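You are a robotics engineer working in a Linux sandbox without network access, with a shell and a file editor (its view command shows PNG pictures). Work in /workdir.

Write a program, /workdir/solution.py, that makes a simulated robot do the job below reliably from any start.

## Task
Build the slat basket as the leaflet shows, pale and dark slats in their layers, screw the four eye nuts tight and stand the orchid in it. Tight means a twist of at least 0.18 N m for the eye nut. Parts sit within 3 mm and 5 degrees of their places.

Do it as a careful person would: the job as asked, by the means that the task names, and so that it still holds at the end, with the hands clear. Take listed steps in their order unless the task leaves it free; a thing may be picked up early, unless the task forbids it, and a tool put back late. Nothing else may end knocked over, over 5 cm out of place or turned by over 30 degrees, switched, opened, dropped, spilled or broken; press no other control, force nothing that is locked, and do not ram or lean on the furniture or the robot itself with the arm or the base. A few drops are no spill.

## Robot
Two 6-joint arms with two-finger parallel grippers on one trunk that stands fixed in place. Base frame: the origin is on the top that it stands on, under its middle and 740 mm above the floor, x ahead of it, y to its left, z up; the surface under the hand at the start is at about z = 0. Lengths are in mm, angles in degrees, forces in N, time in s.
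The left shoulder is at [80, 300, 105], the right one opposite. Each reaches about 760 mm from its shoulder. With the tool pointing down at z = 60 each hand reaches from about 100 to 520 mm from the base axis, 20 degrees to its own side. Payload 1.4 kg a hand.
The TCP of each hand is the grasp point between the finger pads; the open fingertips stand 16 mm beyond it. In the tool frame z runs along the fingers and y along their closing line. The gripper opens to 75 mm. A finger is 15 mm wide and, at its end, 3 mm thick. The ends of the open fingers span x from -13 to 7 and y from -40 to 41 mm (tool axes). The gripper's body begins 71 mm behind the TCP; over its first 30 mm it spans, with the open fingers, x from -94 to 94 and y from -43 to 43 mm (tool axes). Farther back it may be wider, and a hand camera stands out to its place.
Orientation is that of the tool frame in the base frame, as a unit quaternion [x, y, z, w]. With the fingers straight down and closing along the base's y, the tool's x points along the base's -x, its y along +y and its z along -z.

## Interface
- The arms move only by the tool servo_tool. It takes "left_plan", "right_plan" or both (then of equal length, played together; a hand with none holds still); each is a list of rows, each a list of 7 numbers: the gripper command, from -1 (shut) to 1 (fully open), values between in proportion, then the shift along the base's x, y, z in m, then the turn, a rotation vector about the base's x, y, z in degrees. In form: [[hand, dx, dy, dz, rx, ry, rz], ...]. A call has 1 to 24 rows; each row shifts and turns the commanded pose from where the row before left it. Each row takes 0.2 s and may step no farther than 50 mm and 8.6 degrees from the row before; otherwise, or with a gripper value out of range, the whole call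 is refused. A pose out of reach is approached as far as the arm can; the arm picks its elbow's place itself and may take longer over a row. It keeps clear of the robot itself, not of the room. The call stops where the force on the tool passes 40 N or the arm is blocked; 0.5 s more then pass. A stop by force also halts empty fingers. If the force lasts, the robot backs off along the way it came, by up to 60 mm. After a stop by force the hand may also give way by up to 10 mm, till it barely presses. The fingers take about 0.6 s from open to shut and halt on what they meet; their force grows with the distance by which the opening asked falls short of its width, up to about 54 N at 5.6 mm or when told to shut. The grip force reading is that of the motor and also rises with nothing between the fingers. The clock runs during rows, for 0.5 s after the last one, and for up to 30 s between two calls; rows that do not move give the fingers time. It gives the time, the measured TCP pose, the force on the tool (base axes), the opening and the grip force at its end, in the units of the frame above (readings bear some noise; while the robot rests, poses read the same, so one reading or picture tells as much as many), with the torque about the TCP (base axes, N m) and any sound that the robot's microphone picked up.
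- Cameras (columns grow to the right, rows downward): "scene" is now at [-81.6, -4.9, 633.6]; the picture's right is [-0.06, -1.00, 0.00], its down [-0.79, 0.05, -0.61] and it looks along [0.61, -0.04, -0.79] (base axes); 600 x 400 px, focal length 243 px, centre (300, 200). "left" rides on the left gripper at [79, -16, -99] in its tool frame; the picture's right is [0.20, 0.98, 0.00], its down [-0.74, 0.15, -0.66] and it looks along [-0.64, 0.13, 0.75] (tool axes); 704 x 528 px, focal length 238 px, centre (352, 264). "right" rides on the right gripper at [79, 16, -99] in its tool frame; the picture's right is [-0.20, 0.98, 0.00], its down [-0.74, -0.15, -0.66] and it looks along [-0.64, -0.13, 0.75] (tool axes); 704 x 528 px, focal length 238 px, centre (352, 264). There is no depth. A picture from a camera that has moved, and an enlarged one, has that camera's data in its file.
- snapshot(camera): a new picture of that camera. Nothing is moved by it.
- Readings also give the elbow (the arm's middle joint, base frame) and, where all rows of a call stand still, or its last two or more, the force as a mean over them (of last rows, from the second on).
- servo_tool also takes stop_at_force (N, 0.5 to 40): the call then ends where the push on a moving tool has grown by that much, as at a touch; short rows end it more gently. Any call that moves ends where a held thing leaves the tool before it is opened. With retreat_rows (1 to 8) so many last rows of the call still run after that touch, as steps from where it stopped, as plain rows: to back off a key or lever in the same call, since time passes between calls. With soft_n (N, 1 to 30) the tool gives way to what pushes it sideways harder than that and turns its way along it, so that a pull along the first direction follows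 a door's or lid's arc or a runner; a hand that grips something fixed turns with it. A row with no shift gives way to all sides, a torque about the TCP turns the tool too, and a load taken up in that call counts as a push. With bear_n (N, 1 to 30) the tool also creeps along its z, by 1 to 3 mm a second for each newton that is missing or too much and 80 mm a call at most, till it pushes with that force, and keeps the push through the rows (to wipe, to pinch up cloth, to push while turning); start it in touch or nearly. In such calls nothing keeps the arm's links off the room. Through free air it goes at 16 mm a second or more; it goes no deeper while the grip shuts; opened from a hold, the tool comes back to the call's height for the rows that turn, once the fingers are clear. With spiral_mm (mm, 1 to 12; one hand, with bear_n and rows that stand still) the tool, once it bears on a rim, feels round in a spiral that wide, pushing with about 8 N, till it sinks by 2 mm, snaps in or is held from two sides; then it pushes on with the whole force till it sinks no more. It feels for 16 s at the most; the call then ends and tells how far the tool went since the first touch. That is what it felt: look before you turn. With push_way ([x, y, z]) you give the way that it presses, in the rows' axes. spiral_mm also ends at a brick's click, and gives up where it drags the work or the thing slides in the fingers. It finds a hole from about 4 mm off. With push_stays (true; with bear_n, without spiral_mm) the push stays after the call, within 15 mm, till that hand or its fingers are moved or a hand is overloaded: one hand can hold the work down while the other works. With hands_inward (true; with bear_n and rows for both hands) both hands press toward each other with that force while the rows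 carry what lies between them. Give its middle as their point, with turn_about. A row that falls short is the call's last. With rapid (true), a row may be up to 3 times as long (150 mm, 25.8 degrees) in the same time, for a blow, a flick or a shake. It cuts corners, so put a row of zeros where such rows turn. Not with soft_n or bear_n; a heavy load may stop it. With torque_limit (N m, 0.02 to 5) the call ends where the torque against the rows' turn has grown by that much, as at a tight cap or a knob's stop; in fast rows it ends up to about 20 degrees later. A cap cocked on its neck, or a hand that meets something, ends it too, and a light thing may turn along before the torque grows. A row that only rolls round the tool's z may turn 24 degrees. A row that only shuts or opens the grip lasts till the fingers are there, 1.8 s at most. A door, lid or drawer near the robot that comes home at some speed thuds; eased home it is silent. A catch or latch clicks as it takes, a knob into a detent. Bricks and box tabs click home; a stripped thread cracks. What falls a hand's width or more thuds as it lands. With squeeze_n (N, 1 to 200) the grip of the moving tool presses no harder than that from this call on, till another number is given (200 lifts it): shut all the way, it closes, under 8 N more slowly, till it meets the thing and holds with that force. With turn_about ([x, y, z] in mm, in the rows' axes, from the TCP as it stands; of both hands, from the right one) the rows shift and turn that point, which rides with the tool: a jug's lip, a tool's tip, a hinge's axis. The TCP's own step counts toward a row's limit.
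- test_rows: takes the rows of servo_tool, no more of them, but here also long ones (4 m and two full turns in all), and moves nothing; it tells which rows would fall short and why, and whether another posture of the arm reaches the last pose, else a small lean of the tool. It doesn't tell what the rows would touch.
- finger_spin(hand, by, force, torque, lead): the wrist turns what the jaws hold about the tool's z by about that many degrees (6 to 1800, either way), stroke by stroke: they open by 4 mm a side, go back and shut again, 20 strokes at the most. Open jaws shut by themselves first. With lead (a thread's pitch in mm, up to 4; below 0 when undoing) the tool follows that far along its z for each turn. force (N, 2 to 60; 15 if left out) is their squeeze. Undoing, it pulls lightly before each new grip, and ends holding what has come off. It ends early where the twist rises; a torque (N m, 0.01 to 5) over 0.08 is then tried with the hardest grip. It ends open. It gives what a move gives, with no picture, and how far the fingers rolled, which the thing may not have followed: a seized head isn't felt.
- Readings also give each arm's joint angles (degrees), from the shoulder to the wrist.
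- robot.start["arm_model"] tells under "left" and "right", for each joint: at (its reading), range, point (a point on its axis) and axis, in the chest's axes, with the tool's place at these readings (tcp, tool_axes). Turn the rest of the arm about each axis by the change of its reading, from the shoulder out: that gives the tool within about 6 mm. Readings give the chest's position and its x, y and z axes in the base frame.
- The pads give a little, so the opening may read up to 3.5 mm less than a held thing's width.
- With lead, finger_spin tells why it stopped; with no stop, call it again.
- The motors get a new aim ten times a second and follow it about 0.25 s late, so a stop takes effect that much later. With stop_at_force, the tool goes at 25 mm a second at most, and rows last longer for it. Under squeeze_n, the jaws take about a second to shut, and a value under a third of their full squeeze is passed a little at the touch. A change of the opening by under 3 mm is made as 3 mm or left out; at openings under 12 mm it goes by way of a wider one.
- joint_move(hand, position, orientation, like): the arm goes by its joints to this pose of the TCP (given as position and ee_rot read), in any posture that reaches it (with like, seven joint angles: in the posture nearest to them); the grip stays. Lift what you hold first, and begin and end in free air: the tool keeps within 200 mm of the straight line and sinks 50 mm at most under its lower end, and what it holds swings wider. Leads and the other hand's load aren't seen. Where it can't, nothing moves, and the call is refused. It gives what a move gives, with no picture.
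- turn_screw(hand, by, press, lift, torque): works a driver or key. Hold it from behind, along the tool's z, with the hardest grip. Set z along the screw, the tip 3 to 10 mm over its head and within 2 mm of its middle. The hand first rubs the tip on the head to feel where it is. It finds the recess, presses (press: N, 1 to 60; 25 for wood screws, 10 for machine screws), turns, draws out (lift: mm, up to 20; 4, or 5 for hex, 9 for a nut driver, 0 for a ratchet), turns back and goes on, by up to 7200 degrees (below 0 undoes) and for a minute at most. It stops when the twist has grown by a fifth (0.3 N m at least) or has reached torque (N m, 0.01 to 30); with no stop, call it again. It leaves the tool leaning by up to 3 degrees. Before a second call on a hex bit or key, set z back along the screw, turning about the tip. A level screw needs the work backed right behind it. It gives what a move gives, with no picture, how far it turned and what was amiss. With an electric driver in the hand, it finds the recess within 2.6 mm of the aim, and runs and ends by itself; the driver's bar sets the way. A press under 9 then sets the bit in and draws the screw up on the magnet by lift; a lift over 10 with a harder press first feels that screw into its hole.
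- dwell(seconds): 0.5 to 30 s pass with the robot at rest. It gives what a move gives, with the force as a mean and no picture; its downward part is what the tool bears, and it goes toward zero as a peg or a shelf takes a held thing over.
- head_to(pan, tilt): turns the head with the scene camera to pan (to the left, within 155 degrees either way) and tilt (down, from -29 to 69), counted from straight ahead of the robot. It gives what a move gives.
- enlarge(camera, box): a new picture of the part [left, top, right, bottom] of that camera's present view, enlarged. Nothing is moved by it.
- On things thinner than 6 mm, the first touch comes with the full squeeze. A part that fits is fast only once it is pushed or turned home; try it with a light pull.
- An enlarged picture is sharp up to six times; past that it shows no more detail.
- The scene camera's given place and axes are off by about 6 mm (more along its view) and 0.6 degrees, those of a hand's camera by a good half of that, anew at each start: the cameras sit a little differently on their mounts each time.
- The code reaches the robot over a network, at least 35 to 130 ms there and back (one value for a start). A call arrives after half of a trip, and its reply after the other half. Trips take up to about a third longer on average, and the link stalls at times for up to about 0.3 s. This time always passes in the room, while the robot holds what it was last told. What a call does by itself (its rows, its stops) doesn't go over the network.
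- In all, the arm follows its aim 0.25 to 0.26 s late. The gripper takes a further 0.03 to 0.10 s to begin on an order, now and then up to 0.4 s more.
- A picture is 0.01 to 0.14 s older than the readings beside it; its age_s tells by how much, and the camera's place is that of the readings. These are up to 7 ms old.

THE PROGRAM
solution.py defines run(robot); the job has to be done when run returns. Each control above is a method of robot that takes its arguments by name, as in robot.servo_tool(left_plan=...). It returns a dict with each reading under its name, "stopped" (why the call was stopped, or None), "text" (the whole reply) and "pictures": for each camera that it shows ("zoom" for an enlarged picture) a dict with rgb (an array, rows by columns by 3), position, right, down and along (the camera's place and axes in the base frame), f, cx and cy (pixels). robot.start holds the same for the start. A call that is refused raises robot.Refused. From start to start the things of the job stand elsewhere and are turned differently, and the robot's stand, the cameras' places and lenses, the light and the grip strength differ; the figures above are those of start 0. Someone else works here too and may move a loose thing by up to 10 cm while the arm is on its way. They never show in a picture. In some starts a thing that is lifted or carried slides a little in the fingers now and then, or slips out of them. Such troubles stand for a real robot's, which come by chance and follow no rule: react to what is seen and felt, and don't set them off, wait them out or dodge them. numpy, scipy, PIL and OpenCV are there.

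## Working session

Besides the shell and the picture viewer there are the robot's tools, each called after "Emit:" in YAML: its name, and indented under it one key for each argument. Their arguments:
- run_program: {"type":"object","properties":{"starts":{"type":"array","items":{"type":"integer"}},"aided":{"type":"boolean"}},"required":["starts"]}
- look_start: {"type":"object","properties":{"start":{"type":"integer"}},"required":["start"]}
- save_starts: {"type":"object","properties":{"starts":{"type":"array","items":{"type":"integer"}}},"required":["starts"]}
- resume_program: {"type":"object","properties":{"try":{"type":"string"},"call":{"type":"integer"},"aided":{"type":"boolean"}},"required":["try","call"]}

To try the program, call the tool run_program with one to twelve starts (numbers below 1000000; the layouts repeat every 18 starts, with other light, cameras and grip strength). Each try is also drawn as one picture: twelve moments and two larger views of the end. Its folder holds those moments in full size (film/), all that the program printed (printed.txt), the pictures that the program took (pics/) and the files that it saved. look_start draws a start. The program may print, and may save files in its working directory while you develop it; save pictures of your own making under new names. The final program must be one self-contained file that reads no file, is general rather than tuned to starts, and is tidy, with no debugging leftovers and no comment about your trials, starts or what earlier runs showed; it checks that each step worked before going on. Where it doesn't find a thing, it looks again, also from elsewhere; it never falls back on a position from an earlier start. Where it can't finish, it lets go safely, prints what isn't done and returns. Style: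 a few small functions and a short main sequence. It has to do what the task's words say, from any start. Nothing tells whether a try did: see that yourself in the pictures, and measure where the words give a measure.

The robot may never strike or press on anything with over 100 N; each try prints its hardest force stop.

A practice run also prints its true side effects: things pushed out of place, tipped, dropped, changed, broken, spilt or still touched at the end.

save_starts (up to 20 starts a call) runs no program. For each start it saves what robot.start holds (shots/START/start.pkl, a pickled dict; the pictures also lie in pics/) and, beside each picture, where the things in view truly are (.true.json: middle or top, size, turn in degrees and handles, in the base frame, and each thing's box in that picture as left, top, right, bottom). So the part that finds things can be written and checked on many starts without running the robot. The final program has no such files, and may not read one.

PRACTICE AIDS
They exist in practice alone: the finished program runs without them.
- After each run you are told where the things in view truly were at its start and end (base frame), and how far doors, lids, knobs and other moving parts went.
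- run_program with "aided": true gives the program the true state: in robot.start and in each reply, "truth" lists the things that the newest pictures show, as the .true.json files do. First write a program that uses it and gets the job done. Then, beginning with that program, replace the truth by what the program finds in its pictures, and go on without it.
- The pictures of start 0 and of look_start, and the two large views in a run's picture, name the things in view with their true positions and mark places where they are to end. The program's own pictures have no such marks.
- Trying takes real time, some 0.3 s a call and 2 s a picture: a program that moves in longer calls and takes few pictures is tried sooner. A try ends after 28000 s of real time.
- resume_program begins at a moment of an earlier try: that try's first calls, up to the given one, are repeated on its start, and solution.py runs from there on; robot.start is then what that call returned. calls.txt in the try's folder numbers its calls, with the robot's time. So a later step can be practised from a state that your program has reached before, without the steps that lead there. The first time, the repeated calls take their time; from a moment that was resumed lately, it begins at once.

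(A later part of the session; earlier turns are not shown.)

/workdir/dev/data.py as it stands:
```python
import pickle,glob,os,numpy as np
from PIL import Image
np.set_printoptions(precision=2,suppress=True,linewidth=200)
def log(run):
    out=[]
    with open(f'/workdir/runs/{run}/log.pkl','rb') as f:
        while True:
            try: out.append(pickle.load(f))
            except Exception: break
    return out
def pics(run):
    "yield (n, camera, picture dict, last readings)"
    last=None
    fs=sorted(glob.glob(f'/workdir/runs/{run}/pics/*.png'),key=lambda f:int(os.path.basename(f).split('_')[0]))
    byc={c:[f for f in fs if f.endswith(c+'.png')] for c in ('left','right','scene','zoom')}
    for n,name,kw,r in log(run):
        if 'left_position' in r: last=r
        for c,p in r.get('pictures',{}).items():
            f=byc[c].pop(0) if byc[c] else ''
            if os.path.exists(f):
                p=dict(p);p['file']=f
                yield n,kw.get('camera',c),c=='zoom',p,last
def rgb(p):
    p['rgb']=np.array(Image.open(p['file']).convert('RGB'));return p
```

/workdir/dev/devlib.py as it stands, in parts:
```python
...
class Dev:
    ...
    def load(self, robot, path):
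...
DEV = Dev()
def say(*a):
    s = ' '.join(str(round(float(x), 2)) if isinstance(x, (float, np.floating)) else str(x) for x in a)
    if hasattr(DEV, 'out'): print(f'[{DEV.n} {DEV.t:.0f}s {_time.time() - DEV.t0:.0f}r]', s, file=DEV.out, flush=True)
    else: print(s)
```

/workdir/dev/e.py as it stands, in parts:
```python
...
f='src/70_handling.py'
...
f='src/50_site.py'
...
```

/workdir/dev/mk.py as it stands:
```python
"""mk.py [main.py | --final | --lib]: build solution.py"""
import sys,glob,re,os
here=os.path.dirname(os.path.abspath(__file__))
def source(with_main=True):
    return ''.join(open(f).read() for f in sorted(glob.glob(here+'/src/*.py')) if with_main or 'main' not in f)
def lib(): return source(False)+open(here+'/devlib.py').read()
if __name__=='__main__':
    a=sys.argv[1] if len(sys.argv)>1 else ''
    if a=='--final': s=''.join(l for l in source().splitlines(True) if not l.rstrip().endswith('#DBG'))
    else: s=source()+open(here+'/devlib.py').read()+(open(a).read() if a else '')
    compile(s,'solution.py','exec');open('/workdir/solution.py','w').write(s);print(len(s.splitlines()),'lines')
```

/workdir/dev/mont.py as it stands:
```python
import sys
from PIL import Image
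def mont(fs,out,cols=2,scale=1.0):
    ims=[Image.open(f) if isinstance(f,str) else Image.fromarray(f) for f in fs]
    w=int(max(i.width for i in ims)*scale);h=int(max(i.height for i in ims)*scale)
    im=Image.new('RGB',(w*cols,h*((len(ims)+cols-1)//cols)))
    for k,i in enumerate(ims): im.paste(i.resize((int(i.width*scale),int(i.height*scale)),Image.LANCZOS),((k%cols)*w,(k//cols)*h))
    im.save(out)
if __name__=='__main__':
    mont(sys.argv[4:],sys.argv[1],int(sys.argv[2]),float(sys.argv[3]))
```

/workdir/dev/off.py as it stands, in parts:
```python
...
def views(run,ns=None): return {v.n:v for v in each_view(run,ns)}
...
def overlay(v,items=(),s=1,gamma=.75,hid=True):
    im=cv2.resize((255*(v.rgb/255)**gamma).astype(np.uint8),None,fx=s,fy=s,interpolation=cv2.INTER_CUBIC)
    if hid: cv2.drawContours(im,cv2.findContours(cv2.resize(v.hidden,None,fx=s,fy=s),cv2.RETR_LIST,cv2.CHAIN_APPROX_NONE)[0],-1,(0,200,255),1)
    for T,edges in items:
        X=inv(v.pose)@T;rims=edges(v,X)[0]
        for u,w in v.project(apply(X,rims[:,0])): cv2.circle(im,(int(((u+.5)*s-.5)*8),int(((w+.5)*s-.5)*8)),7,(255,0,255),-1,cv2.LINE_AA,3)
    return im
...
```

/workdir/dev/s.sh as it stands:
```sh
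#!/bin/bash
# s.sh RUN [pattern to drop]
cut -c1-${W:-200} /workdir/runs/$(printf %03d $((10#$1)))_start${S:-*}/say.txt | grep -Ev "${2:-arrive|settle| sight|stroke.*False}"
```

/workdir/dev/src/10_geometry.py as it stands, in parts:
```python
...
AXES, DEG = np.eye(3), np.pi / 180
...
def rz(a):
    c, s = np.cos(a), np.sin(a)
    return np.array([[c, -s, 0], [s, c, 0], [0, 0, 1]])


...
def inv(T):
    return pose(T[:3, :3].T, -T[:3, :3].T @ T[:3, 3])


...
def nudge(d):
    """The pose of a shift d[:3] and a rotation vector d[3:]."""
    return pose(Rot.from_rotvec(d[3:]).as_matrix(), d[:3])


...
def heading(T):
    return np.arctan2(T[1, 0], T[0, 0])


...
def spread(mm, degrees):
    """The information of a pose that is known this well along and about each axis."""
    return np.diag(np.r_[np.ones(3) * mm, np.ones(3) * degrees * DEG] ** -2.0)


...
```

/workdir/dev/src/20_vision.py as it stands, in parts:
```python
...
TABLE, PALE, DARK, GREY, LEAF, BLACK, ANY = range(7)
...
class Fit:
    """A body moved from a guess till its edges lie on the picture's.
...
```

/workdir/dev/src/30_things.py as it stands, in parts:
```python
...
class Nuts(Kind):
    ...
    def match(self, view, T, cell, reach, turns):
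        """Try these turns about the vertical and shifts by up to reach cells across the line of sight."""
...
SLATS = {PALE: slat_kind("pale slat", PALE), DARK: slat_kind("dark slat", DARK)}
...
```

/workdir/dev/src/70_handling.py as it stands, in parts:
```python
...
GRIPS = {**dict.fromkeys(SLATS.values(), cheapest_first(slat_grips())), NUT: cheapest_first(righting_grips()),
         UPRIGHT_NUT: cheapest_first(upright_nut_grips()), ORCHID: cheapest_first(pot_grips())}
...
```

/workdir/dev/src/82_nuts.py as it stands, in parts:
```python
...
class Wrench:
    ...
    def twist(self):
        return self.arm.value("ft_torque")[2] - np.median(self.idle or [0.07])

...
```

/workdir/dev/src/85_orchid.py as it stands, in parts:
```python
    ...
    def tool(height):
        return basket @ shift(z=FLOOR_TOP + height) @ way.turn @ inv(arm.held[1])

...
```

View /tmp/a.png

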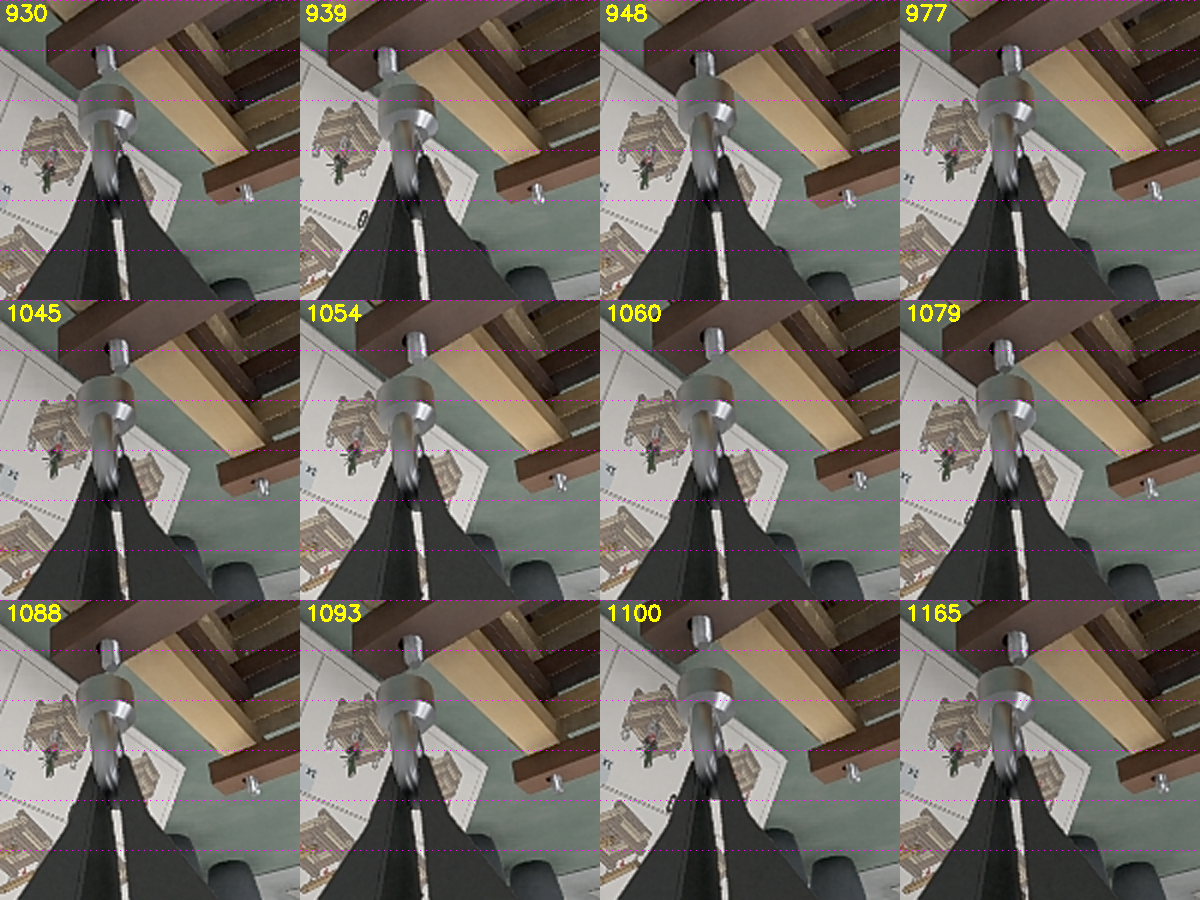

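```bash
cd /workdir/dev && python3 - <<'E'
import sys; sys.path.insert(0,'/workdir/dev'); from off import *
import re
# slat pose in hand from truth, for every picture taken while a slat is held
for s in (19,20,21,22,23):
    run=f'032_start{s}';L=log(run);notes={n:kw for n,name,kw,r in L if name=='note:view'}
    cur=None;rows=[]
    for n,name,kw,r in L:
        if n in notes and 'truth' in r and 15<notes[n]['width']<19:
            T=notes[n]['tool'];ts=[t for t in r['truth'] if 'slat' in t['name']]
            if not ts: continue
            t=min(ts,key=lambda t:np.linalg.norm(np.array(t['centre'])-T[:3,3]-[10,0,0]))
            d=np.array(t['centre'])-T[:3,3]
            if np.linalg.norm(d)<100:
                if name=='enlarge': rows.append([])
                if rows: rows[-1].append(f"{n}:({d[0]:.0f},{d[1]:.0f},{d[2]:.0f}) t{t['tilt']}")
    print(s)
    for r in rows: print('  ',' '.join(r[:9]))
E
```

```text
19
   151:(12,-3,-12) t1 153:(14,-2,-11) t1 156:(14,-0,-11) t0
   172:(15,-2,-12) t1 174:(15,-2,-11) t0 177:(14,-0,-12) t0
   193:(-1,-2,-15) t1 196:(13,-14,-15) t1 198:(13,-14,-14) t1 202:(13,-14,-14) t1 206:(13,-13,-14) t1 212:(13,-14,-14) t1 216:(13,-13,-15) t1 220:(13,-14,-14) t0 224:(14,-14,-15) t0
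   239:(13,-2,-14) t1 242:(15,-1,-13) t1 245:(13,-2,-14) t1
   261:(15,-2,-14) t0 263:(14,-2,-14) t0 265:(13,-1,-15) t0
   281:(15,-2,-13) t1 284:(14,-2,-12) t0 286:(12,-1,-13) t0
   301:(18,-1,-13) t1 304:(14,2,-13) t0 306:(13,4,-13) t1
   322:(15,-1,-13) t1 325:(14,-3,-11) t1 327:(13,-1,-12) t1
   345:(13,1,-14) t1
   362:(12,-2,-13) t1 365:(14,-1,-13) t1 367:(13,-1,-13) t0
   478:(11,-6,-13) t1 481:(21,2,-12) t1 483:(20,1,-13) t0
   501:(25,-24,-12) t1 504:(13,-25,-12) t1 507:(11,-27,-13) t1 511:(12,-25,-12) t1 515:(13,-25,-12) t1 523:(11,-26,-12) t1
   540:(13,-3,-14) t1 543:(15,-4,-13) t0 546:(13,-5,-13) t0
   562:(15,-1,-13) t1 565:(13,-2,-11) t1 567:(13,-1,-12) t1
   588:(14,-1,-14) t1 591:(14,-2,-13) t0 593:(12,-0,-13) t1
20
   334:(-6,-4,-13) t1
   421:(-8,-5,-13) t1 424:(-11,-6,-12) t1 426:(-11,-6,-13) t0
   444:(-9,-8,-12) t1 446:(-10,-7,-12) t0 449:(-10,-7,-12) t0
   465:(71,-2,-14) t1 468:(-11,-85,-12) t0 471:(-13,-85,-11) t0 477:(-12,-86,-9) t2 481:(-12,-85,-9) t2 486:(-13,-85,-10) t2
   504:(-36,-9,-12) t1 507:(-11,-37,-11) t1 510:(-10,-36,-12) t1 514:(-10,-36,-12) t1 518:(-10,-36,-11) t0 522:(-10,-35,-11) t1 526:(-11,-35,-12) t1 530:(-10,-36,-11) t0 534:(-11,-35,-11) t1
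   660:(-39,-9,-12) t1 663:(-11,-38,-11) t0 665:(-10,-37,-11) t1 670:(-10,-38,-10) t1 674:(-11,-37,-11) t1 678:(-10,-37,-10) t1 682:(-9,-38,-11) t1 686:(-9,-38,-11) t1 690:(-10,-38,-11) t1
   814:(-37,-10,-14) t1 817:(-10,-37,-14) t1 820:(-11,-36,-14) t1 824:(-11,-36,-14) t1 829:(-10,-37,-13) t1 833:(-10,-37,-13) t1 837:(-10,-36,-13) t1 841:(-10,-38,-14) t1 846:(-10,-37,-13) t1
   969:(-10,-48,-14) t1 971:(-10,-46,-12) t1 974:(-12,-47,-13) t1
   993:(-12,-5,-13) t0 995:(-12,-7,-12) t0 997:(-12,-6,-12) t1 1003:(-11,-6,-11) t1 1008:(-11,-7,-12) t1 1012:(-12,-6,-11) t2
   1030:(-12,-5,-14) t1 1032:(-9,-8,-12) t1 1034:(-9,-6,-12) t1
   1052:(-14,-3,-13) t0
   1069:(-58,-67,-12) t1 1071:(-12,-83,-10) t1 1074:(-13,-84,-11) t1
   1092:(-30,-5,-14) t1 1095:(-11,-22,-12) t0 1097:(-11,-22,-13) t1
   1117:(-3,-9,-13) t1 1119:(-9,-6,-12) t1 1121:(-9,-6,-12) t1
   1140:(-10,-12,-11) t1 1143:(-4,-4,-10) t0 1146:(-5,-6,-11) t0
   1163:(54,48,-13) t0 1166:(-10,-84,-11) t0 1169:(-13,-85,-11) t0
21
   147:(1,0,-13) t1 149:(0,0,-13) t0 151:(-0,0,-12) t0
   168:(5,0,-17) t1 170:(5,-0,-15) t0 172:(4,1,-16) t0
   193:(-10,1,-14) t1 196:(0,-15,-12) t1 198:(-0,-14,-12) t4
   216:(-15,-0,-15) t1 219:(2,-18,-14) t0 221:(1,-17,-14) t1
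   238:(2,0,-12) t1 240:(2,-1,-12) t1 242:(2,0,-13) t0
   258:(1,-0,-13) t1 260:(1,-0,-13) t1 263:(2,1,-13) t0
   279:(-32,-4,-11) t1 282:(1,-34,-11) t0 284:(1,-33,-10) t2
   300:(2,-1,-13) t1 303:(1,1,-13) t0 305:(0,1,-12) t1
   322:(3,1,-13) t1 324:(1,-0,-13) t0 327:(2,0,-13) t0
   347:(2,0,-15) t1 350:(1,1,-14) t0 352:(1,1,-15) t0
   371:(1,-10,-9) t1 373:(1,-10,-8) t1 376:(1,-10,-8) t1 381:(1,-9,-8) t0 385:(1,-9,-9) t0 392:(1,-9,-8) t1 396:(1,-9,-8) t0 400:(1,-11,-8) t0 405:(1,-10,-9) t0
22
   168:(5,-5,-13) t1 170:(5,-4,-12) t0 172:(5,-4,-13) t0
   188:(6,-5,-14) t1 190:(5,-4,-13) t0 192:(5,-4,-13) t1
   209:(20,-9,-13) t1 212:(4,-21,-11) t0 215:(4,-21,-10) t0
   234:(8,-5,-13) t1 237:(4,-3,-12) t0 239:(5,-2,-12) t1
   258:(4,-4,-12) t1 260:(6,-5,-13) t0 263:(6,-4,-13) t0
   279:(7,-3,-14) t1 281:(9,-5,-15) t1 283:(9,-3,-15) t1 288:(9,-3,-14) t1 293:(9,-3,-14) t1 297:(9,-3,-14) t1 302:(9,-3,-14) t1 307:(9,-4,-14) t1
   324:(-11,-4,-11) t1 327:(4,-18,-12) t0 329:(4,-17,-12) t1
   349:(2,-4,-12) t1 352:(5,-4,-12) t0 355:(4,-2,-12) t1
   370:(9,-2,-14) t0
   385:(4,-3,-14) t1 387:(4,-4,-13) t0 389:(4,-3,-13) t0
   405:(6,-2,-14) t0
   422:(4,-3,-13) t1 424:(6,-3,-12) t0 426:(6,-3,-12) t0
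   443:(6,-10,-15) t18
   459:(-7,5,-12) t1 462:(5,-17,-12) t0 465:(4,-16,-12) t1 473:(5,-17,-12) t0 477:(5,-18,-12) t0 482:(4,-17,-12) t0 486:(4,-17,-12) t0 490:(5,-18,-12) t0 494:(4,-16,-12) t0
   512:(13,-30,-12) t1 515:(7,-29,-11) t0 518:(4,-30,-12) t1
   538:(3,-9,-15) t1 541:(7,-5,-15) t1 544:(6,-3,-15) t1
23
   149:(2,0,-13) t1 151:(1,0,-13) t0 153:(1,1,-14) t1
   170:(2,-0,-13) t1 172:(-0,1,-11) t0 174:(1,2,-11) t1
   194:(-9,-0,-14) t0 197:(-0,-9,-14) t2 200:(1,-10,-15) t2 205:(1,-10,-14) t1 210:(1,-10,-14) t0 214:(1,-10,-14) t0 219:(1,-10,-15) t0 223:(2,-10,-14) t0 227:(0,-9,-14) t0
   468:(-1,-21,-12) t1 470:(3,-20,-13) t0 473:(1,-22,-13) t1 477:(1,-22,-13) t1 481:(0,-22,-12) t1 485:(1,-22,-12) t1 490:(1,-22,-12) t1 497:(1,-22,-13) t1 503:(1,-21,-12) t1
```

```bash
cd /workdir/dev && for s in 19 20 21 22 23; do echo == $s; S=$s ./s.sh 32 'zzz' | grep -E "probe|DONE lay|TROUBLE| held" | python3 -c "
import sys,re
out=''
for l in sys.stdin:
    n=l.split()[0][1:]
    if 'probe' in l:
        m=re.search(r'probe (\[.*?\]) (\S+)',l); out+=' '+re.sub(r'\s+',',',m[1][1:-1].strip())+':'+str(round(float(m[2])))
    elif 'held' in l: out=n+' '+re.sub(r'\s+',' ',l.split('held')[1].strip())
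    else:
        if out and 'slat' in l: print(l.split('] ')[1].strip()[5:17],out)
        out=''
" | cut -c1-230; done
```

```text
== 19
lay slat 1 151 0.44 55 [-0.33 -0.19 2.37 0.1 0.17 -0.22] 0.,0.:0
lay slat 2 172 0.93 55 [ 1.67 -0.16 1.85 0. -0.1 -0.28] 0.,0.:0
lay slat 3 193 0.9 51 [-0.34 0.06 -1.21 0. -0.17 -0.28] 0.,0.:13 0.,0.:14 2.5,0.:14 1.25,2.17:14 -1.25,2.17:13 -2.5,0.:14 -1.25,-2.17:-3
lay slat 4 239 1.0 55 [-0.52 0.11 0.18 -0.14 0.36 0.18] 0.,0.:1
lay slat 5 261 0.63 57 [ 0.12 0.01 0.03 0.08 0.14 -0.11] 0.,0.:0
lay slat 6 281 0.98 56 [-0.01 -0.12 1.08 0.04 0.23 0.2 ] 0.,0.:-1
lay slat 7 301 0.8 55 [-0.37 0.01 0.55 -0.14 0.21 -0.04] 0.,0.:-1
lay slat 8 322 1.0 55 [-0.3 -0.16 1.92 0.08 0.22 -0.03] 0.,0.:0
lay slat 9 362 1.0 55 [-0.18 -0.02 0.5 0.09 0.22 -0.07] 0.,0.:-1
lay slat 10 478 0.62 55 [ 2.02 -0.08 0.72 -0.17 0.5 0.17] 0.,0.:0
lay slat 11 501 0.59 54 [-0.11 -0.05 0.87 0.45 0.41 -0.06] 0.,0.:14 0.,0.:14 2.5,0.:10 1.25,2.17:0
lay slat 12 540 1.0 56 [ 1.96 0.13 0.73 -0.15 0.75 -0.04] 0.,0.:0
lay slat 13 562 1.0 55 [-0.48 -0.19 1.81 0.1 -0.08 0.07] 0.,0.:0
lay slat 14 588 1.0 56 [-0.44 -0.08 0.56 -0.01 -0.07 0.19] 0.,0.:-3
== 20
LE no pale s 334 1.0 56 [ 1.15 -0.11 1.25 -0.14 -0.35 0.03]
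lay slat 1 421 1.0 56 [ 0.01 -0.06 0.87 0.02 0.49 -0.17] 0.,0.:-1
lay slat 2 444 0.48 56 [ 0.22 -0.11 1.39 0.18 0.29 -0.18] 0.,0.:1
lay slat 3 465 0.4 47 [ 0.43 -0.06 -0.74 -0.31 0.3 0.14] 0.,0.:13 0.,0.:13 2.5,0.:14 1.25,2.17:1
LE a slat wo 504 0.76 46 [-1.59 -0.25 0.61 0.09 1.22 -0.44] 0.,0.:11 0.,0.:11 2.5,0.:11 1.25,2.17:11 -1.25,2.17:11 -2.5,0.:11 -1.25,-2.17:11 1.25,-2.17:11 4.5,0.:11 3.18,3.18:11 0.,4.5:11 -3.18,3.18:11 -4.5,0.:11 -3.18,-3.18:11 -0
LE a slat wo 660 0.86 43 [-3.43 -0.47 0.38 0.1 2. -1.32] 0.,0.:10 0.,0.:10 2.5,0.:10 1.25,2.17:10 -1.25,2.17:10 -2.5,0.:10 -1.25,-2.17:10 1.25,-2.17:10 4.5,0.:10 3.18,3.18:10 0.,4.5:10 -3.18,3.18:10 -4.5,0.:10 -3.18,-3.18:9 -0.,-4
LE a slat wo 814 0.8 45 [-2.68 -0.21 -1.49 0.13 1.67 -0.93] 0.,0.:11 0.,0.:11 2.5,0.:11 1.25,2.17:11 -1.25,2.17:11 -2.5,0.:10 -1.25,-2.17:11 1.25,-2.17:11 4.5,0.:11 3.18,3.18:11 0.,4.5:11 -3.18,3.18:10 -4.5,0.:11 -3.18,-3.18:11 -0
lay slat 4 969 0.68 53 [-0.94 -0.12 -0.53 -0.16 0.48 0.05] 0.,0.:1
lay slat 5 993 0.88 56 [-0.07 -0.07 0.68 -0.01 0.22 -0.04] 0.,0.:12 0.,0.:10 2.5,0.:11 1.25,2.17:0
lay slat 6 1030 0.96 57 [-0.9 -0.01 0.21 0.15 0.42 -0.27] 0.,0.:-1
lay slat 7 1069 0.56 48 [-1.39 -0.08 -0.74 -0.22 0.59 0.09] 0.,0.:0
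lay slat 8 1092 0.96 47 [-0.54 -0.03 -0.44 0.02 0.09 -0.31] 0.,0.:0
lay slat 9 1117 0.73 56 [ 0.52 -0.05 1.59 0.26 0.25 -0.57] 0.,0.:-2
lay slat 10 1140 0.56 55 [-0.89 -0.13 0.72 -0. 0.34 0.41] 0.,0.:0
lay slat 11 1163 0.15 47 [ 0.41 -0.03 0.04 0.14 0.03 0.09] 0.,0.:-2
== 21
lay slat 1 147 1.0 57 [-0.93 -0.05 0.32 0.18 0.4 -0.26] 0.,0.:0
lay slat 2 168 0.78 58 [ 2.39 0.11 -2.19 0.09 0.9 -0.34] 0.,0.:0
lay slat 3 193 0.79 52 [ 3.82 0.46 1.43 -0.3 -3.07 1.44] 0.,0.:3
lay slat 4 216 0.53 45 [ 0.16 0.07 -0.38 -0.03 -0.06 0.06] 0.,0.:-2
lay slat 5 238 0.78 58 [ 1.25 -0.03 0.46 0.05 0.03 -0.07] 0.,0.:-1
lay slat 6 258 0.77 57 [ 0.07 -0.02 0.08 -0.09 0.25 -0.02] 0.,0.:-3
lay slat 7 279 0.71 41 [-0.2 -0.06 0.54 0. -0.29 -0.24] 0.,0.:1
lay slat 8 300 0.89 57 [ 1.34 -0.02 -0.05 0.03 0.18 -0.17] 0.,0.:-1
lay slat 9 322 1.0 57 [ 0.69 -0.13 0.23 -0.14 -0.06 -0.3 ] 0.,0.:-2
lay slat 10 347 0.98 59 [-2.38 0.09 -1.33 0.02 0.58 -0.36] 0.,0.:-1
lay slat 11 371 0.34 47 [ 0.22 -0.07 1.66 0.01 -1.41 -0.37] 0.,0.:11 0.,0.:10 2.5,0.:11 1.25,2.17:10 -1.25,2.17:10 -2.5,0.:9 -1.25,-2.17:10 1.25,-2.17:10 4.5,0.:11 3.18,3.18:10 0.,4.5:10 -3.18,3.18:10 -4.5,0.:10 -3.18,-3.18:0
== 22
lay slat 1 168 1.0 56 [ 0.49 -0.07 0.59 -0.13 0.15 -0.23] 0.,0.:0
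lay slat 2 188 1.0 56 [ 0.08 -0.1 0.49 0.03 0.04 -0.43] 0.,0.:-2
lay slat 3 209 0.77 48 [-0.61 -0.16 1.77 0.02 -0.02 0.01] 0.,0.:0
lay slat 4 234 1.0 56 [ 1.23 -0.08 0.98 0.11 0.19 -0.33] 0.,0.:0
lay slat 5 258 0.79 56 [ 1.8 0.07 0.25 0.01 0.31 -0.05] 0.,0.:0
lay slat 6 279 0.6 57 [ 0.4 0.09 -0.3 -0.03 -0.33 0. ] 0.,0.:11 0.,0.:11 2.5,0.:11 1.25,2.17:11 -1.25,2.17:12 -2.5,0.:0
lay slat 7 324 0.69 48 [ 0.34 -0.03 0.77 -0.01 -0.02 0.21] 0.,0.:0
lay slat 8 349 1.0 57 [ 0.58 -0.06 0.82 -0. 0.16 -0.09] 0.,0.:0
lay slat 9 385 1.0 57 [-0.32 -0.03 0. 0.07 0.37 -0.14] 0.,0.:-1
lay slat 10 422 1.0 57 [ 0.94 -0.1 1.35 0.08 0.05 0.06] 0.,0.:-1
lay slat 11 459 0.92 49 [ 0.73 -0. 1.05 -0.01 -0.49 0.2 ] 0.,0.:13 0.,0.:13 2.5,0.:13 1.25,2.17:13 -1.25,2.17:13 -2.5,0.:13 -1.25,-2.17:-2
lay slat 12 512 0.85 78 [-0.74 -0.45 1.17 -0.02 0.24 -0.31] 0.,0.:1
lay slat 13 538 0.98 58 [ 2.41 0.03 -1.75 -0.08 0.48 -0.09] 0.,0.:-1
== 23
lay slat 1 149 0.83 58 [ 0.3 0.08 -0.48 0.16 0.04 0.04] 0.,0.:-1
lay slat 2 170 0.98 55 [-0.21 -0.06 0.76 -0.04 -0.1 -0.17] 0.,0.:0
lay slat 3 194 0.79 48 [ 0. 0.15 -1.88 -0.02 0.24 0.12] 0.,0.:12 0.,0.:13 2.5,0.:13 1.25,2.17:13 -1.25,2.17:13 -2.5,0.:13 -1.25,-2.17:13 1.25,-2.17:13 4.5,0.:14 3.18,3.18:14 0.,4.5:13 -3.18,3.18:13 -4.5,0.:13 -3.18,-3.18:1
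LE a slat wo 468 0.29 55 [ 0. 0.16 1.63 -0.03 -0.12 0.08] 0.,0.:9 0.,0.:10 2.5,0.:10 1.25,2.17:12 -1.25,2.17:11 -2.5,0.:10 -1.25,-2.17:11 1.25,-2.17:11 4.5,0.:11 3.18,3.18:12 0.,4.5:11 -3.18,3.18:11 -4.5,0.:10 -3.18,-3.18:11 -0.,-
```

```bash
cd /workdir/dev && cat >> off.py <<'E'
def state_before(run,n):
    fs=[f for f in glob.glob(f'/workdir/runs/{run}/state_*.pkl') if int(f.split('_')[-1][:-4])<=n]
    return DEV.load(None,max(fs,key=lambda f:int(f.split('_')[-1][:-4])))
def label(im,t): cv2.putText(im,str(t),(5,22),0,.7,(255,255,0),2); return im
E
python3 - <<'E'
import sys; sys.path.insert(0,'/workdir/dev'); from off import *
ims=[]
for s,nh,n in ((23,194,200),(21,371,376),(20,504,510),(23,468,473)):
    run=f'032_start{s}';site=state_before(run,n);V=views(run,[nh,n]);v=V[n]
    jig = Fit(v, site.jig, site.jig_edges, spread(4, 1.5), (6, 4, 3, 2))
    print(s,n,v.hand,jig.share,jig.count,twist(inv(site.jig)@jig.pose)/[1,1,1,DEG,DEG,DEG])
    ims.append(label(overlay(v,[(jig.pose,site.jig_edges)],s=1,hid=False),(s,n)))
    ims.append(label(cv2.resize(overlay(V[nh],hid=False),(704,528)),(s,nh)))
mont(ims[:4],'/tmp/a.png',2);mont(ims[4:],'/tmp/b.png',2)
E
for s in 23:19[4-9] 23:20[0-5] 21:37[1-9] 20:50[4-9] 20:51[0-4] 23:47[0-7]; do S=${s%:*} ./s.sh 32 zzz | grep -E "^\[${s#*:} " | grep -E "sight|probe"; done
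```

```text
23 200 right 0.7325581395348837 258 [ 1.56 -1.84  0.4   0.08  0.03 -0.24]
21 376 right 0.5878962536023055 347 [ 1.66 -0.79 -1.72 -0.06 -0.08 -0.31]
20 510 right 0.554140127388535 314 [-0.13 -1.97  1.36 -0.28 -0.15 -0.35]
23 473 left 0.728 375 [ 1.48  0.96  1.95 -0.04 -0.02  0.17]
[197 340s 361r]  sight 0.96 181 [ 0.65 -1.06 -0.05 -0.18  0.1  -1.02] 0.96 123 [-0.16 -0.02  0.1   0.04  0.01 -0.06]
[200 345s 366r]  sight 0.9 201 [ 1.57 -1.84  0.41  0.11  0.01 -0.22] 0.91 139 [ 0.13  0.02 -0.06 -0.01 -0.04 -0.03]
[203 353s 371r]  probe [0. 0.] 11.99 [1.2 0.1 5.9] [ 0.23 -0.25 11.    0.47 -0.26 12.57]
[205 355s 373r]  sight 0.89 184 [ 1.6  -1.11 -0.53  0.19  0.48  0.12] 0.9 109 [ 0.08  0.   -0.02 -0.01  0.   -0.  ]
[373 775s 778r]  sight 0.83 171 [ 2.62 -1.81 -0.3  -0.4   0.23  0.15] 0.83 170 [ 0.03 -0.03  0.02  0.    0.    0.01]
[376 780s 782r]  sight 0.79 233 [ 1.9  -1.21 -1.33 -0.28  0.43  0.15] 0.79 233 [-0.03  0.06 -0.06 -0.01  0.    0.02]
[379 787s 788r]  probe [0. 0.] 11.21 [0.7 0.5 5.5] [ 0.3   0.57 10.32  0.32  0.57 11.76]
[507 916s 898r]  sight 0.87 181 [ 0.31 -2.01  1.76 -0.26 -0.07 -0.03] 0.77 123 [ 0.49  0.26  0.    0.    0.   -0.65]
[510 920s 901r]  sight 0.84 180 [-0.1  -1.98  1.34 -0.26 -0.14 -0.32] 0.75 124 [ 0.17  0.19  0.03 -0.01  0.   -0.51]
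[512 925s 905r]  probe [0. 0.] 11.32 [ 0.  -0.7  6.7] [ 1.65  0.37 10.59  1.34  0.37 11.74]
[514 927s 907r]  sight 0.85 177 [-0.17 -1.99  1.42 -0.28 -0.01 -0.14] 0.75 121 [ 0.33  0.18  0.02 -0.    0.   -0.61]
[470 892s 916r]  sight 0.83 314 [-0.64 -0.86  1.61 -0.11 -0.22 -0.16] 0.8 196 [ 0.03  0.   -0.04  0.02  0.    0.04]
[473 896s 920r]  sight 0.8 262 [ 1.48  0.94  1.96 -0.03  0.    0.17] 0.76 199 [ 0.05 -0.01 -0.05  0.01  0.    0.05]
[475 902s 924r]  probe [0. 0.] 9.15 [-0.8 -0.4  1.5] [ 1.57 -1.52  7.79  0.75 -1.49 10.58]
[477 904s 927r]  sight 0.81 305 [ 1.45  0.83  1.39 -0.03  0.02  0.02] 0.78 190 [ 0.02  0.02 -0.02  0.02  0.    0.03]
```

View /tmp/a.png

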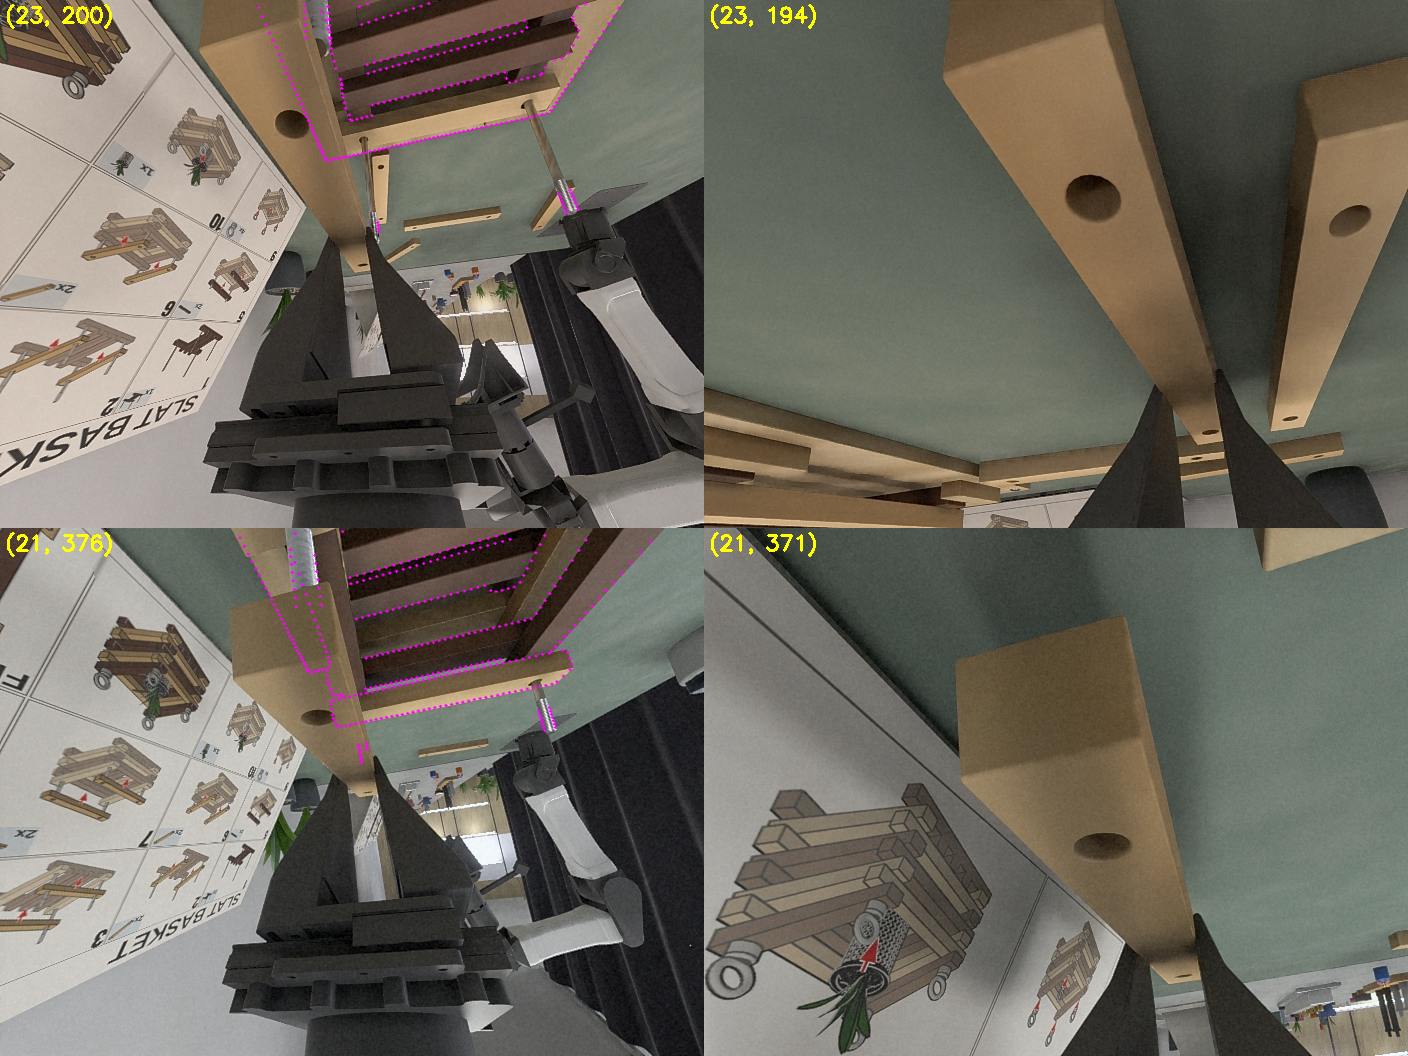

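View /tmp/b.png

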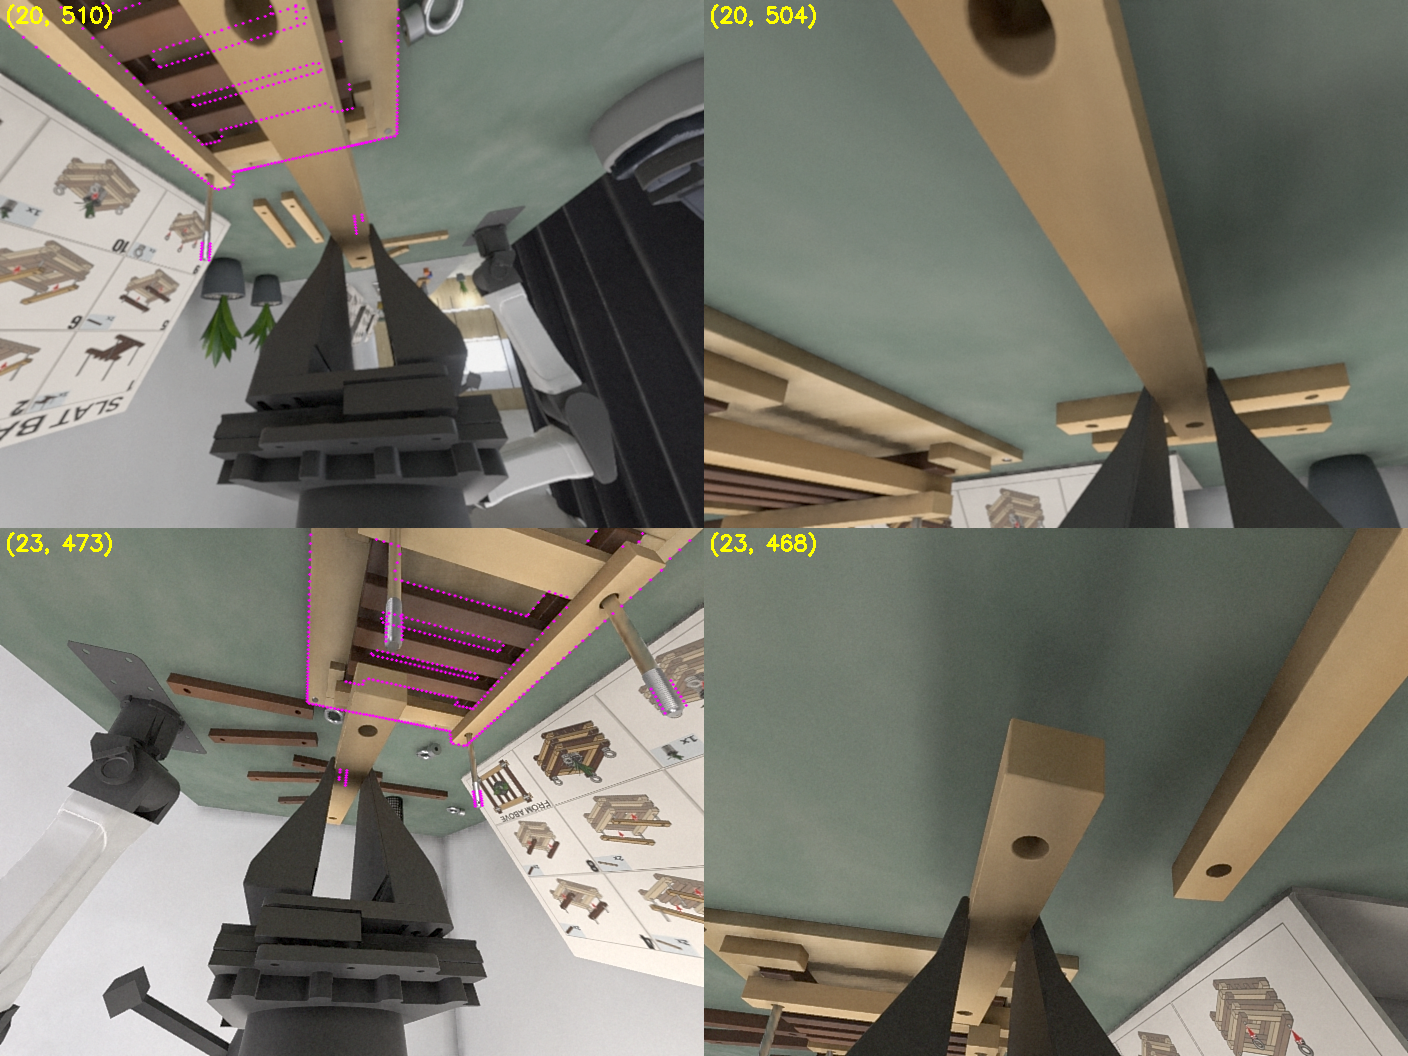

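```bash
cd /workdir/dev && cat >> off.py <<'E'
import re
def said(run):
    for l in open(f'/workdir/runs/{run}/say.txt'):
        m=re.match(r'\[(\d+) \S+ \S+\] (.*)',l)
        if m: yield int(m[1]),m[2]
def nums(s): return [float(x) for x in re.findall(r'-?\d+\.?\d*(?:e-?\d+)?',s)]
def vec(s): return [np.array(nums(x)) for x in re.findall(r'\[([^\[\]]*)\]',s)]
def carries(run):
    "per held slat: kind, nominal seat, measured seat, call of measure, [(call of sight, jig twist, basket twist)], probes, target"
    out=[];cur=None
    for n,l in said(run):
        if l.startswith('move'):
            mv=l;cur=None
        if l.startswith(' held') and 'slat' in mv and mv.endswith('True'):
            xz=vec(mv)[2]
            tilt=nums(mv.split(']')[-1])[0]
            g=min(GRIPS[SLATS[PALE]],key=lambda g:np.abs(g.tool[[0,2],3]-xz).sum()+.01*g.cost)
            cur=dict(kind=SLATS[PALE if 'pale' in mv else DARK],nominal=inv(g.tool),n=n,sights=[],probes=[],target=vec(mv)[1],hand=mv.split()[3],share=nums(l)[0])
            cur['seat']=cur['nominal']@(nudge(vec(l)[0]*[1,1,1,DEG,DEG,DEG]) if cur['share']>.4 else np.eye(4));out.append(cur)
        if cur and l.startswith(' sight'): cur['sights'].append((n,*[v*[1,1,1,DEG,DEG,DEG] for v in vec(l)]))
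        if cur and l.startswith(' probe'): cur['probes'].append((n,vec(l)[0],nums(l.split(']')[1])[0]))
        if l.startswith((' down','TROUBLE')): cur=None
    return out
E
python3 - <<'E'
import sys; sys.path.insert(0,'/workdir/dev'); from off import *
for s in (19,20,21,22,23):
    run=f'032_start{s}';L=log(run);notes={n:kw for n,name,kw,r in L if name=='note:view'};TR={n:r['truth'] for n,name,kw,r in L if 'truth' in r}
    site=state_before(run,9999);last=[t for n in sorted(TR) for t in TR[n] if 'slat' in t['name'] and 25<t['centre'][2]<118 and t['tilt']==0 and abs(t['centre'][0]-379)<70 and n>max(TR)-300]
    P=np.unique(np.array([t['centre'] for t in last]),axis=0);mid=(P[:,:2].max(0)+P[:,:2].min(0))/2
    print(s,mid)
    for c in carries(run):
        E=[]
        for n,j,b in c['sights'][1:]:
            T=notes[n]['tool']@c['seat'];B=site.jig@nudge(j)@nudge(b);est=(inv(B)@T)[:3,3]
            t=min([t for t in TR[n] if 'slat' in t['name']],key=lambda t:np.linalg.norm(np.array(t['centre'])-T[:3,3]))
            E.append(est-rz(-heading(site.jig))@(np.array(t['centre'])-[*mid,0]))
        ok=[p[1] for p in c['probes'] if p[2]<7.5]
        if E: print('  ',c['n'],c['hand'],'grip x %.0f'%inv(c['nominal'])[0,3],'tilt %.0f'%(np.arccos(-c['nominal'][2,2])/DEG),(c['target'][:2]-site.jig[:2,3]).round(),'est-true',np.mean(E,0).round(1),len(c['probes']),ok)
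E
```

```text
19 [ 380. -106.]
   151 right grip x 1 tilt 20 [ -0. -62.] est-true [ 1.  -1.  -0.4] 1 [array([0., 0.])]
   172 right grip x 1 tilt 20 [ 0. 62.] est-true [ 2.4 -1.2 -0.8] 1 [array([0., 0.])]
   193 right grip x 17 tilt 32 [62. -0.] est-true [ 1.4 -3.9 -0.1] 7 [array([-1.25, -2.17])]
   239 left grip x -1 tilt 26 [-62.   0.] est-true [ 2.1  0.1 -0. ] 1 [array([0., 0.])]
   261 right grip x 1 tilt 20 [ -0. -62.] est-true [1.1 0.2 0.7] 1 [array([0., 0.])]
   281 right grip x 1 tilt 20 [ 0. 62.] est-true [ 2.5 -0.8 -0.4] 1 [array([0., 0.])]
   301 right grip x -3 tilt 32 [62. -0.] est-true [-0.4 -2.3  0.5] 1 [array([0., 0.])]
   322 right grip x 1 tilt 20 [-62.   0.] est-true [-0.1  0.5 -1.3] 1 [array([0., 0.])]
   362 right grip x 1 tilt 20 [ -0. -62.] est-true [ 0.4 -0.1 -0.2] 1 [array([0., 0.])]
   478 left grip x -3 tilt 32 [ 0. 62.] est-true [-0.1 -2.1 -0. ] 1 [array([0., 0.])]
   501 left grip x -25 tilt 40 [62. -0.] est-true [0.1 0.1 0.4] 4 [array([1.25, 2.17])]
   540 left grip x -1 tilt 26 [-62.   0.] est-true [ 1.4 -0.8 -1.4] 1 [array([0., 0.])]
   562 right grip x 1 tilt 20 [ -0. -62.] est-true [ 0.2 -2.  -1.7] 1 [array([0., 0.])]
   588 right grip x 1 tilt 20 [ 0. 62.] est-true [ 0.2 -1.7 -0.5] 1 [array([0., 0.])]
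20 [ 379.5 -154.5]
   421 right grip x 1 tilt 20 [  0. -62.] est-true [ 0.7  0.8 -0.1] 1 [array([0., 0.])]
   444 right grip x 1 tilt 20 [-0. 62.] est-true [-0.4 -0.7 -0.2] 1 [array([0., 0.])]
   465 left grip x -77 tilt 40 [62.  0.] est-true [0.7 3.3 0.5] 4 [array([1.25, 2.17])]
   504 right grip x 17 tilt 32 [-62.  -0.] est-true [ 2.3 11.9 -3.5] 16 []
   660 right grip x 17 tilt 32 [-62.  -0.] est-true [ 2.4 11.3 -4.4] 16 []
   814 right grip x 17 tilt 32 [-62.  -0.] est-true [ 2.1 11.  -3.5] 16 []
   969 left grip x -41 tilt 26 [-62.  -0.] est-true [ 0.7 -0.8 -2.4] 1 [array([0., 0.])]
   993 right grip x 1 tilt 20 [  0. -62.] est-true [ 3.  -0.6 -3.2] 4 [array([1.25, 2.17])]
   1030 right grip x -1 tilt 26 [-0. 62.] est-true [ 0.5 -1.5  0.3] 1 [array([0., 0.])]
   1069 left grip x -77 tilt 40 [62.  0.] est-true [ 1.9  2.3 -0.3] 1 [array([0., 0.])]
   1092 right grip x 17 tilt 32 [-62.  -0.] est-true [ 0.5 -1.3 -1.3] 1 [array([0., 0.])]
   1117 right grip x -1 tilt 26 [  0. -62.] est-true [-0.2  0.3 -0.2] 1 [array([0., 0.])]
   1140 left grip x -5 tilt 40 [-0. 62.] est-true [-2.2 -0.6  0.9] 1 [array([0., 0.])]
   1163 left grip x -77 tilt 40 [62.  0.] est-true [ 0.4  2.  -0.3] 1 [array([0., 0.])]
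21 [ 379.  -205.5]
   147 right grip x 1 tilt 20 [  0. -62.] est-true [ 1.3 -0.2 -0.9] 1 [array([0., 0.])]
   168 right grip x 1 tilt 20 [-0. 62.] est-true [ 0.2 -1.1  0.2] 1 [array([0., 0.])]
   193 right grip x 17 tilt 32 [62.  0.] est-true [-1.2  1.3  1.4] 1 [array([0., 0.])]
   216 right grip x 21 tilt 20 [-62.  -0.] est-true [ 0.  -2.5  0.1] 1 [array([0., 0.])]
   238 right grip x 1 tilt 20 [  0. -62.] est-true [ 1.3  0.1 -0.9] 1 [array([0., 0.])]
   258 right grip x 1 tilt 20 [-0. 62.] est-true [-0.5 -1.3 -1.1] 1 [array([0., 0.])]
   279 right grip x 35 tilt 40 [62.  0.] est-true [-1.8 -2.8  1. ] 1 [array([0., 0.])]
   300 right grip x 1 tilt 20 [-62.  -0.] est-true [-0.4 -0.2 -2.3] 1 [array([0., 0.])]
   322 right grip x 1 tilt 20 [  0. -62.] est-true [-0.6 -0.3  0.3] 1 [array([0., 0.])]
   347 right grip x -1 tilt 26 [-0. 62.] est-true [-0.8 -1.3 -0.1] 1 [array([0., 0.])]
   371 right grip x 15 tilt 40 [62.  0.] est-true [-1.7 -5.2 -4.1] 14 [array([-3.18, -3.18])]
22 [ 377.5 -205.5]
   168 right grip x 1 tilt 20 [  0. -62.] est-true [-0.6 -0.3  0. ] 1 [array([0., 0.])]
   188 right grip x 1 tilt 20 [-0. 62.] est-true [-0.8 -1.5 -0.9] 1 [array([0., 0.])]
   209 right grip x 17 tilt 32 [62.  0.] est-true [-0.2  0.3 -1. ] 1 [array([0., 0.])]
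   234 right grip x 1 tilt 20 [-62.  -0.] est-true [ 1.3 -0.4  0. ] 1 [array([0., 0.])]
   258 right grip x 1 tilt 20 [  0. -62.] est-true [-0.3  0.6 -0.5] 1 [array([0., 0.])]
   279 right grip x 1 tilt 20 [-0. 62.] est-true [-4.6 -1.7 -2.2] 6 [array([-2.5,  0. ])]
   324 right grip x 17 tilt 32 [62.  0.] est-true [-0.4 -1.7 -1.7] 1 [array([0., 0.])]
   349 right grip x 1 tilt 20 [-62.  -0.] est-true [ 0.4 -0.4 -0.7] 1 [array([0., 0.])]
   385 right grip x 1 tilt 20 [  0. -62.] est-true [0.1 0.5 0.1] 1 [array([0., 0.])]
   422 right grip x 1 tilt 20 [-0. 62.] est-true [-0.7 -0.4 -0.8] 1 [array([0., 0.])]
   459 right grip x 17 tilt 32 [62.  0.] est-true [-0.5 -4.3 -0.9] 7 [array([-1.25, -2.17])]
   512 left grip x -25 tilt 40 [-62.  -0.] est-true [-0.7  1.  -0.8] 1 [array([0., 0.])]
   538 right grip x 1 tilt 20 [  0. -62.] est-true [-1.2  0.3  1. ] 1 [array([0., 0.])]
23 [ 409.  -104.5]
   149 right grip x 1 tilt 20 [  0. -62.] est-true [31.2  1.  -0.7] 1 [array([0., 0.])]
   170 right grip x 1 tilt 20 [-0. 62.] est-true [30.5 -0.5 -1.6] 1 [array([0., 0.])]
   194 right grip x 17 tilt 32 [62.  0.] est-true [29.4 -4.6 -0.7] 14 [array([-3.18, -3.18])]
   468 left grip x -1 tilt 26 [-62.  -0.] est-true [31.4 20.8 -2.4] 16 []
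```

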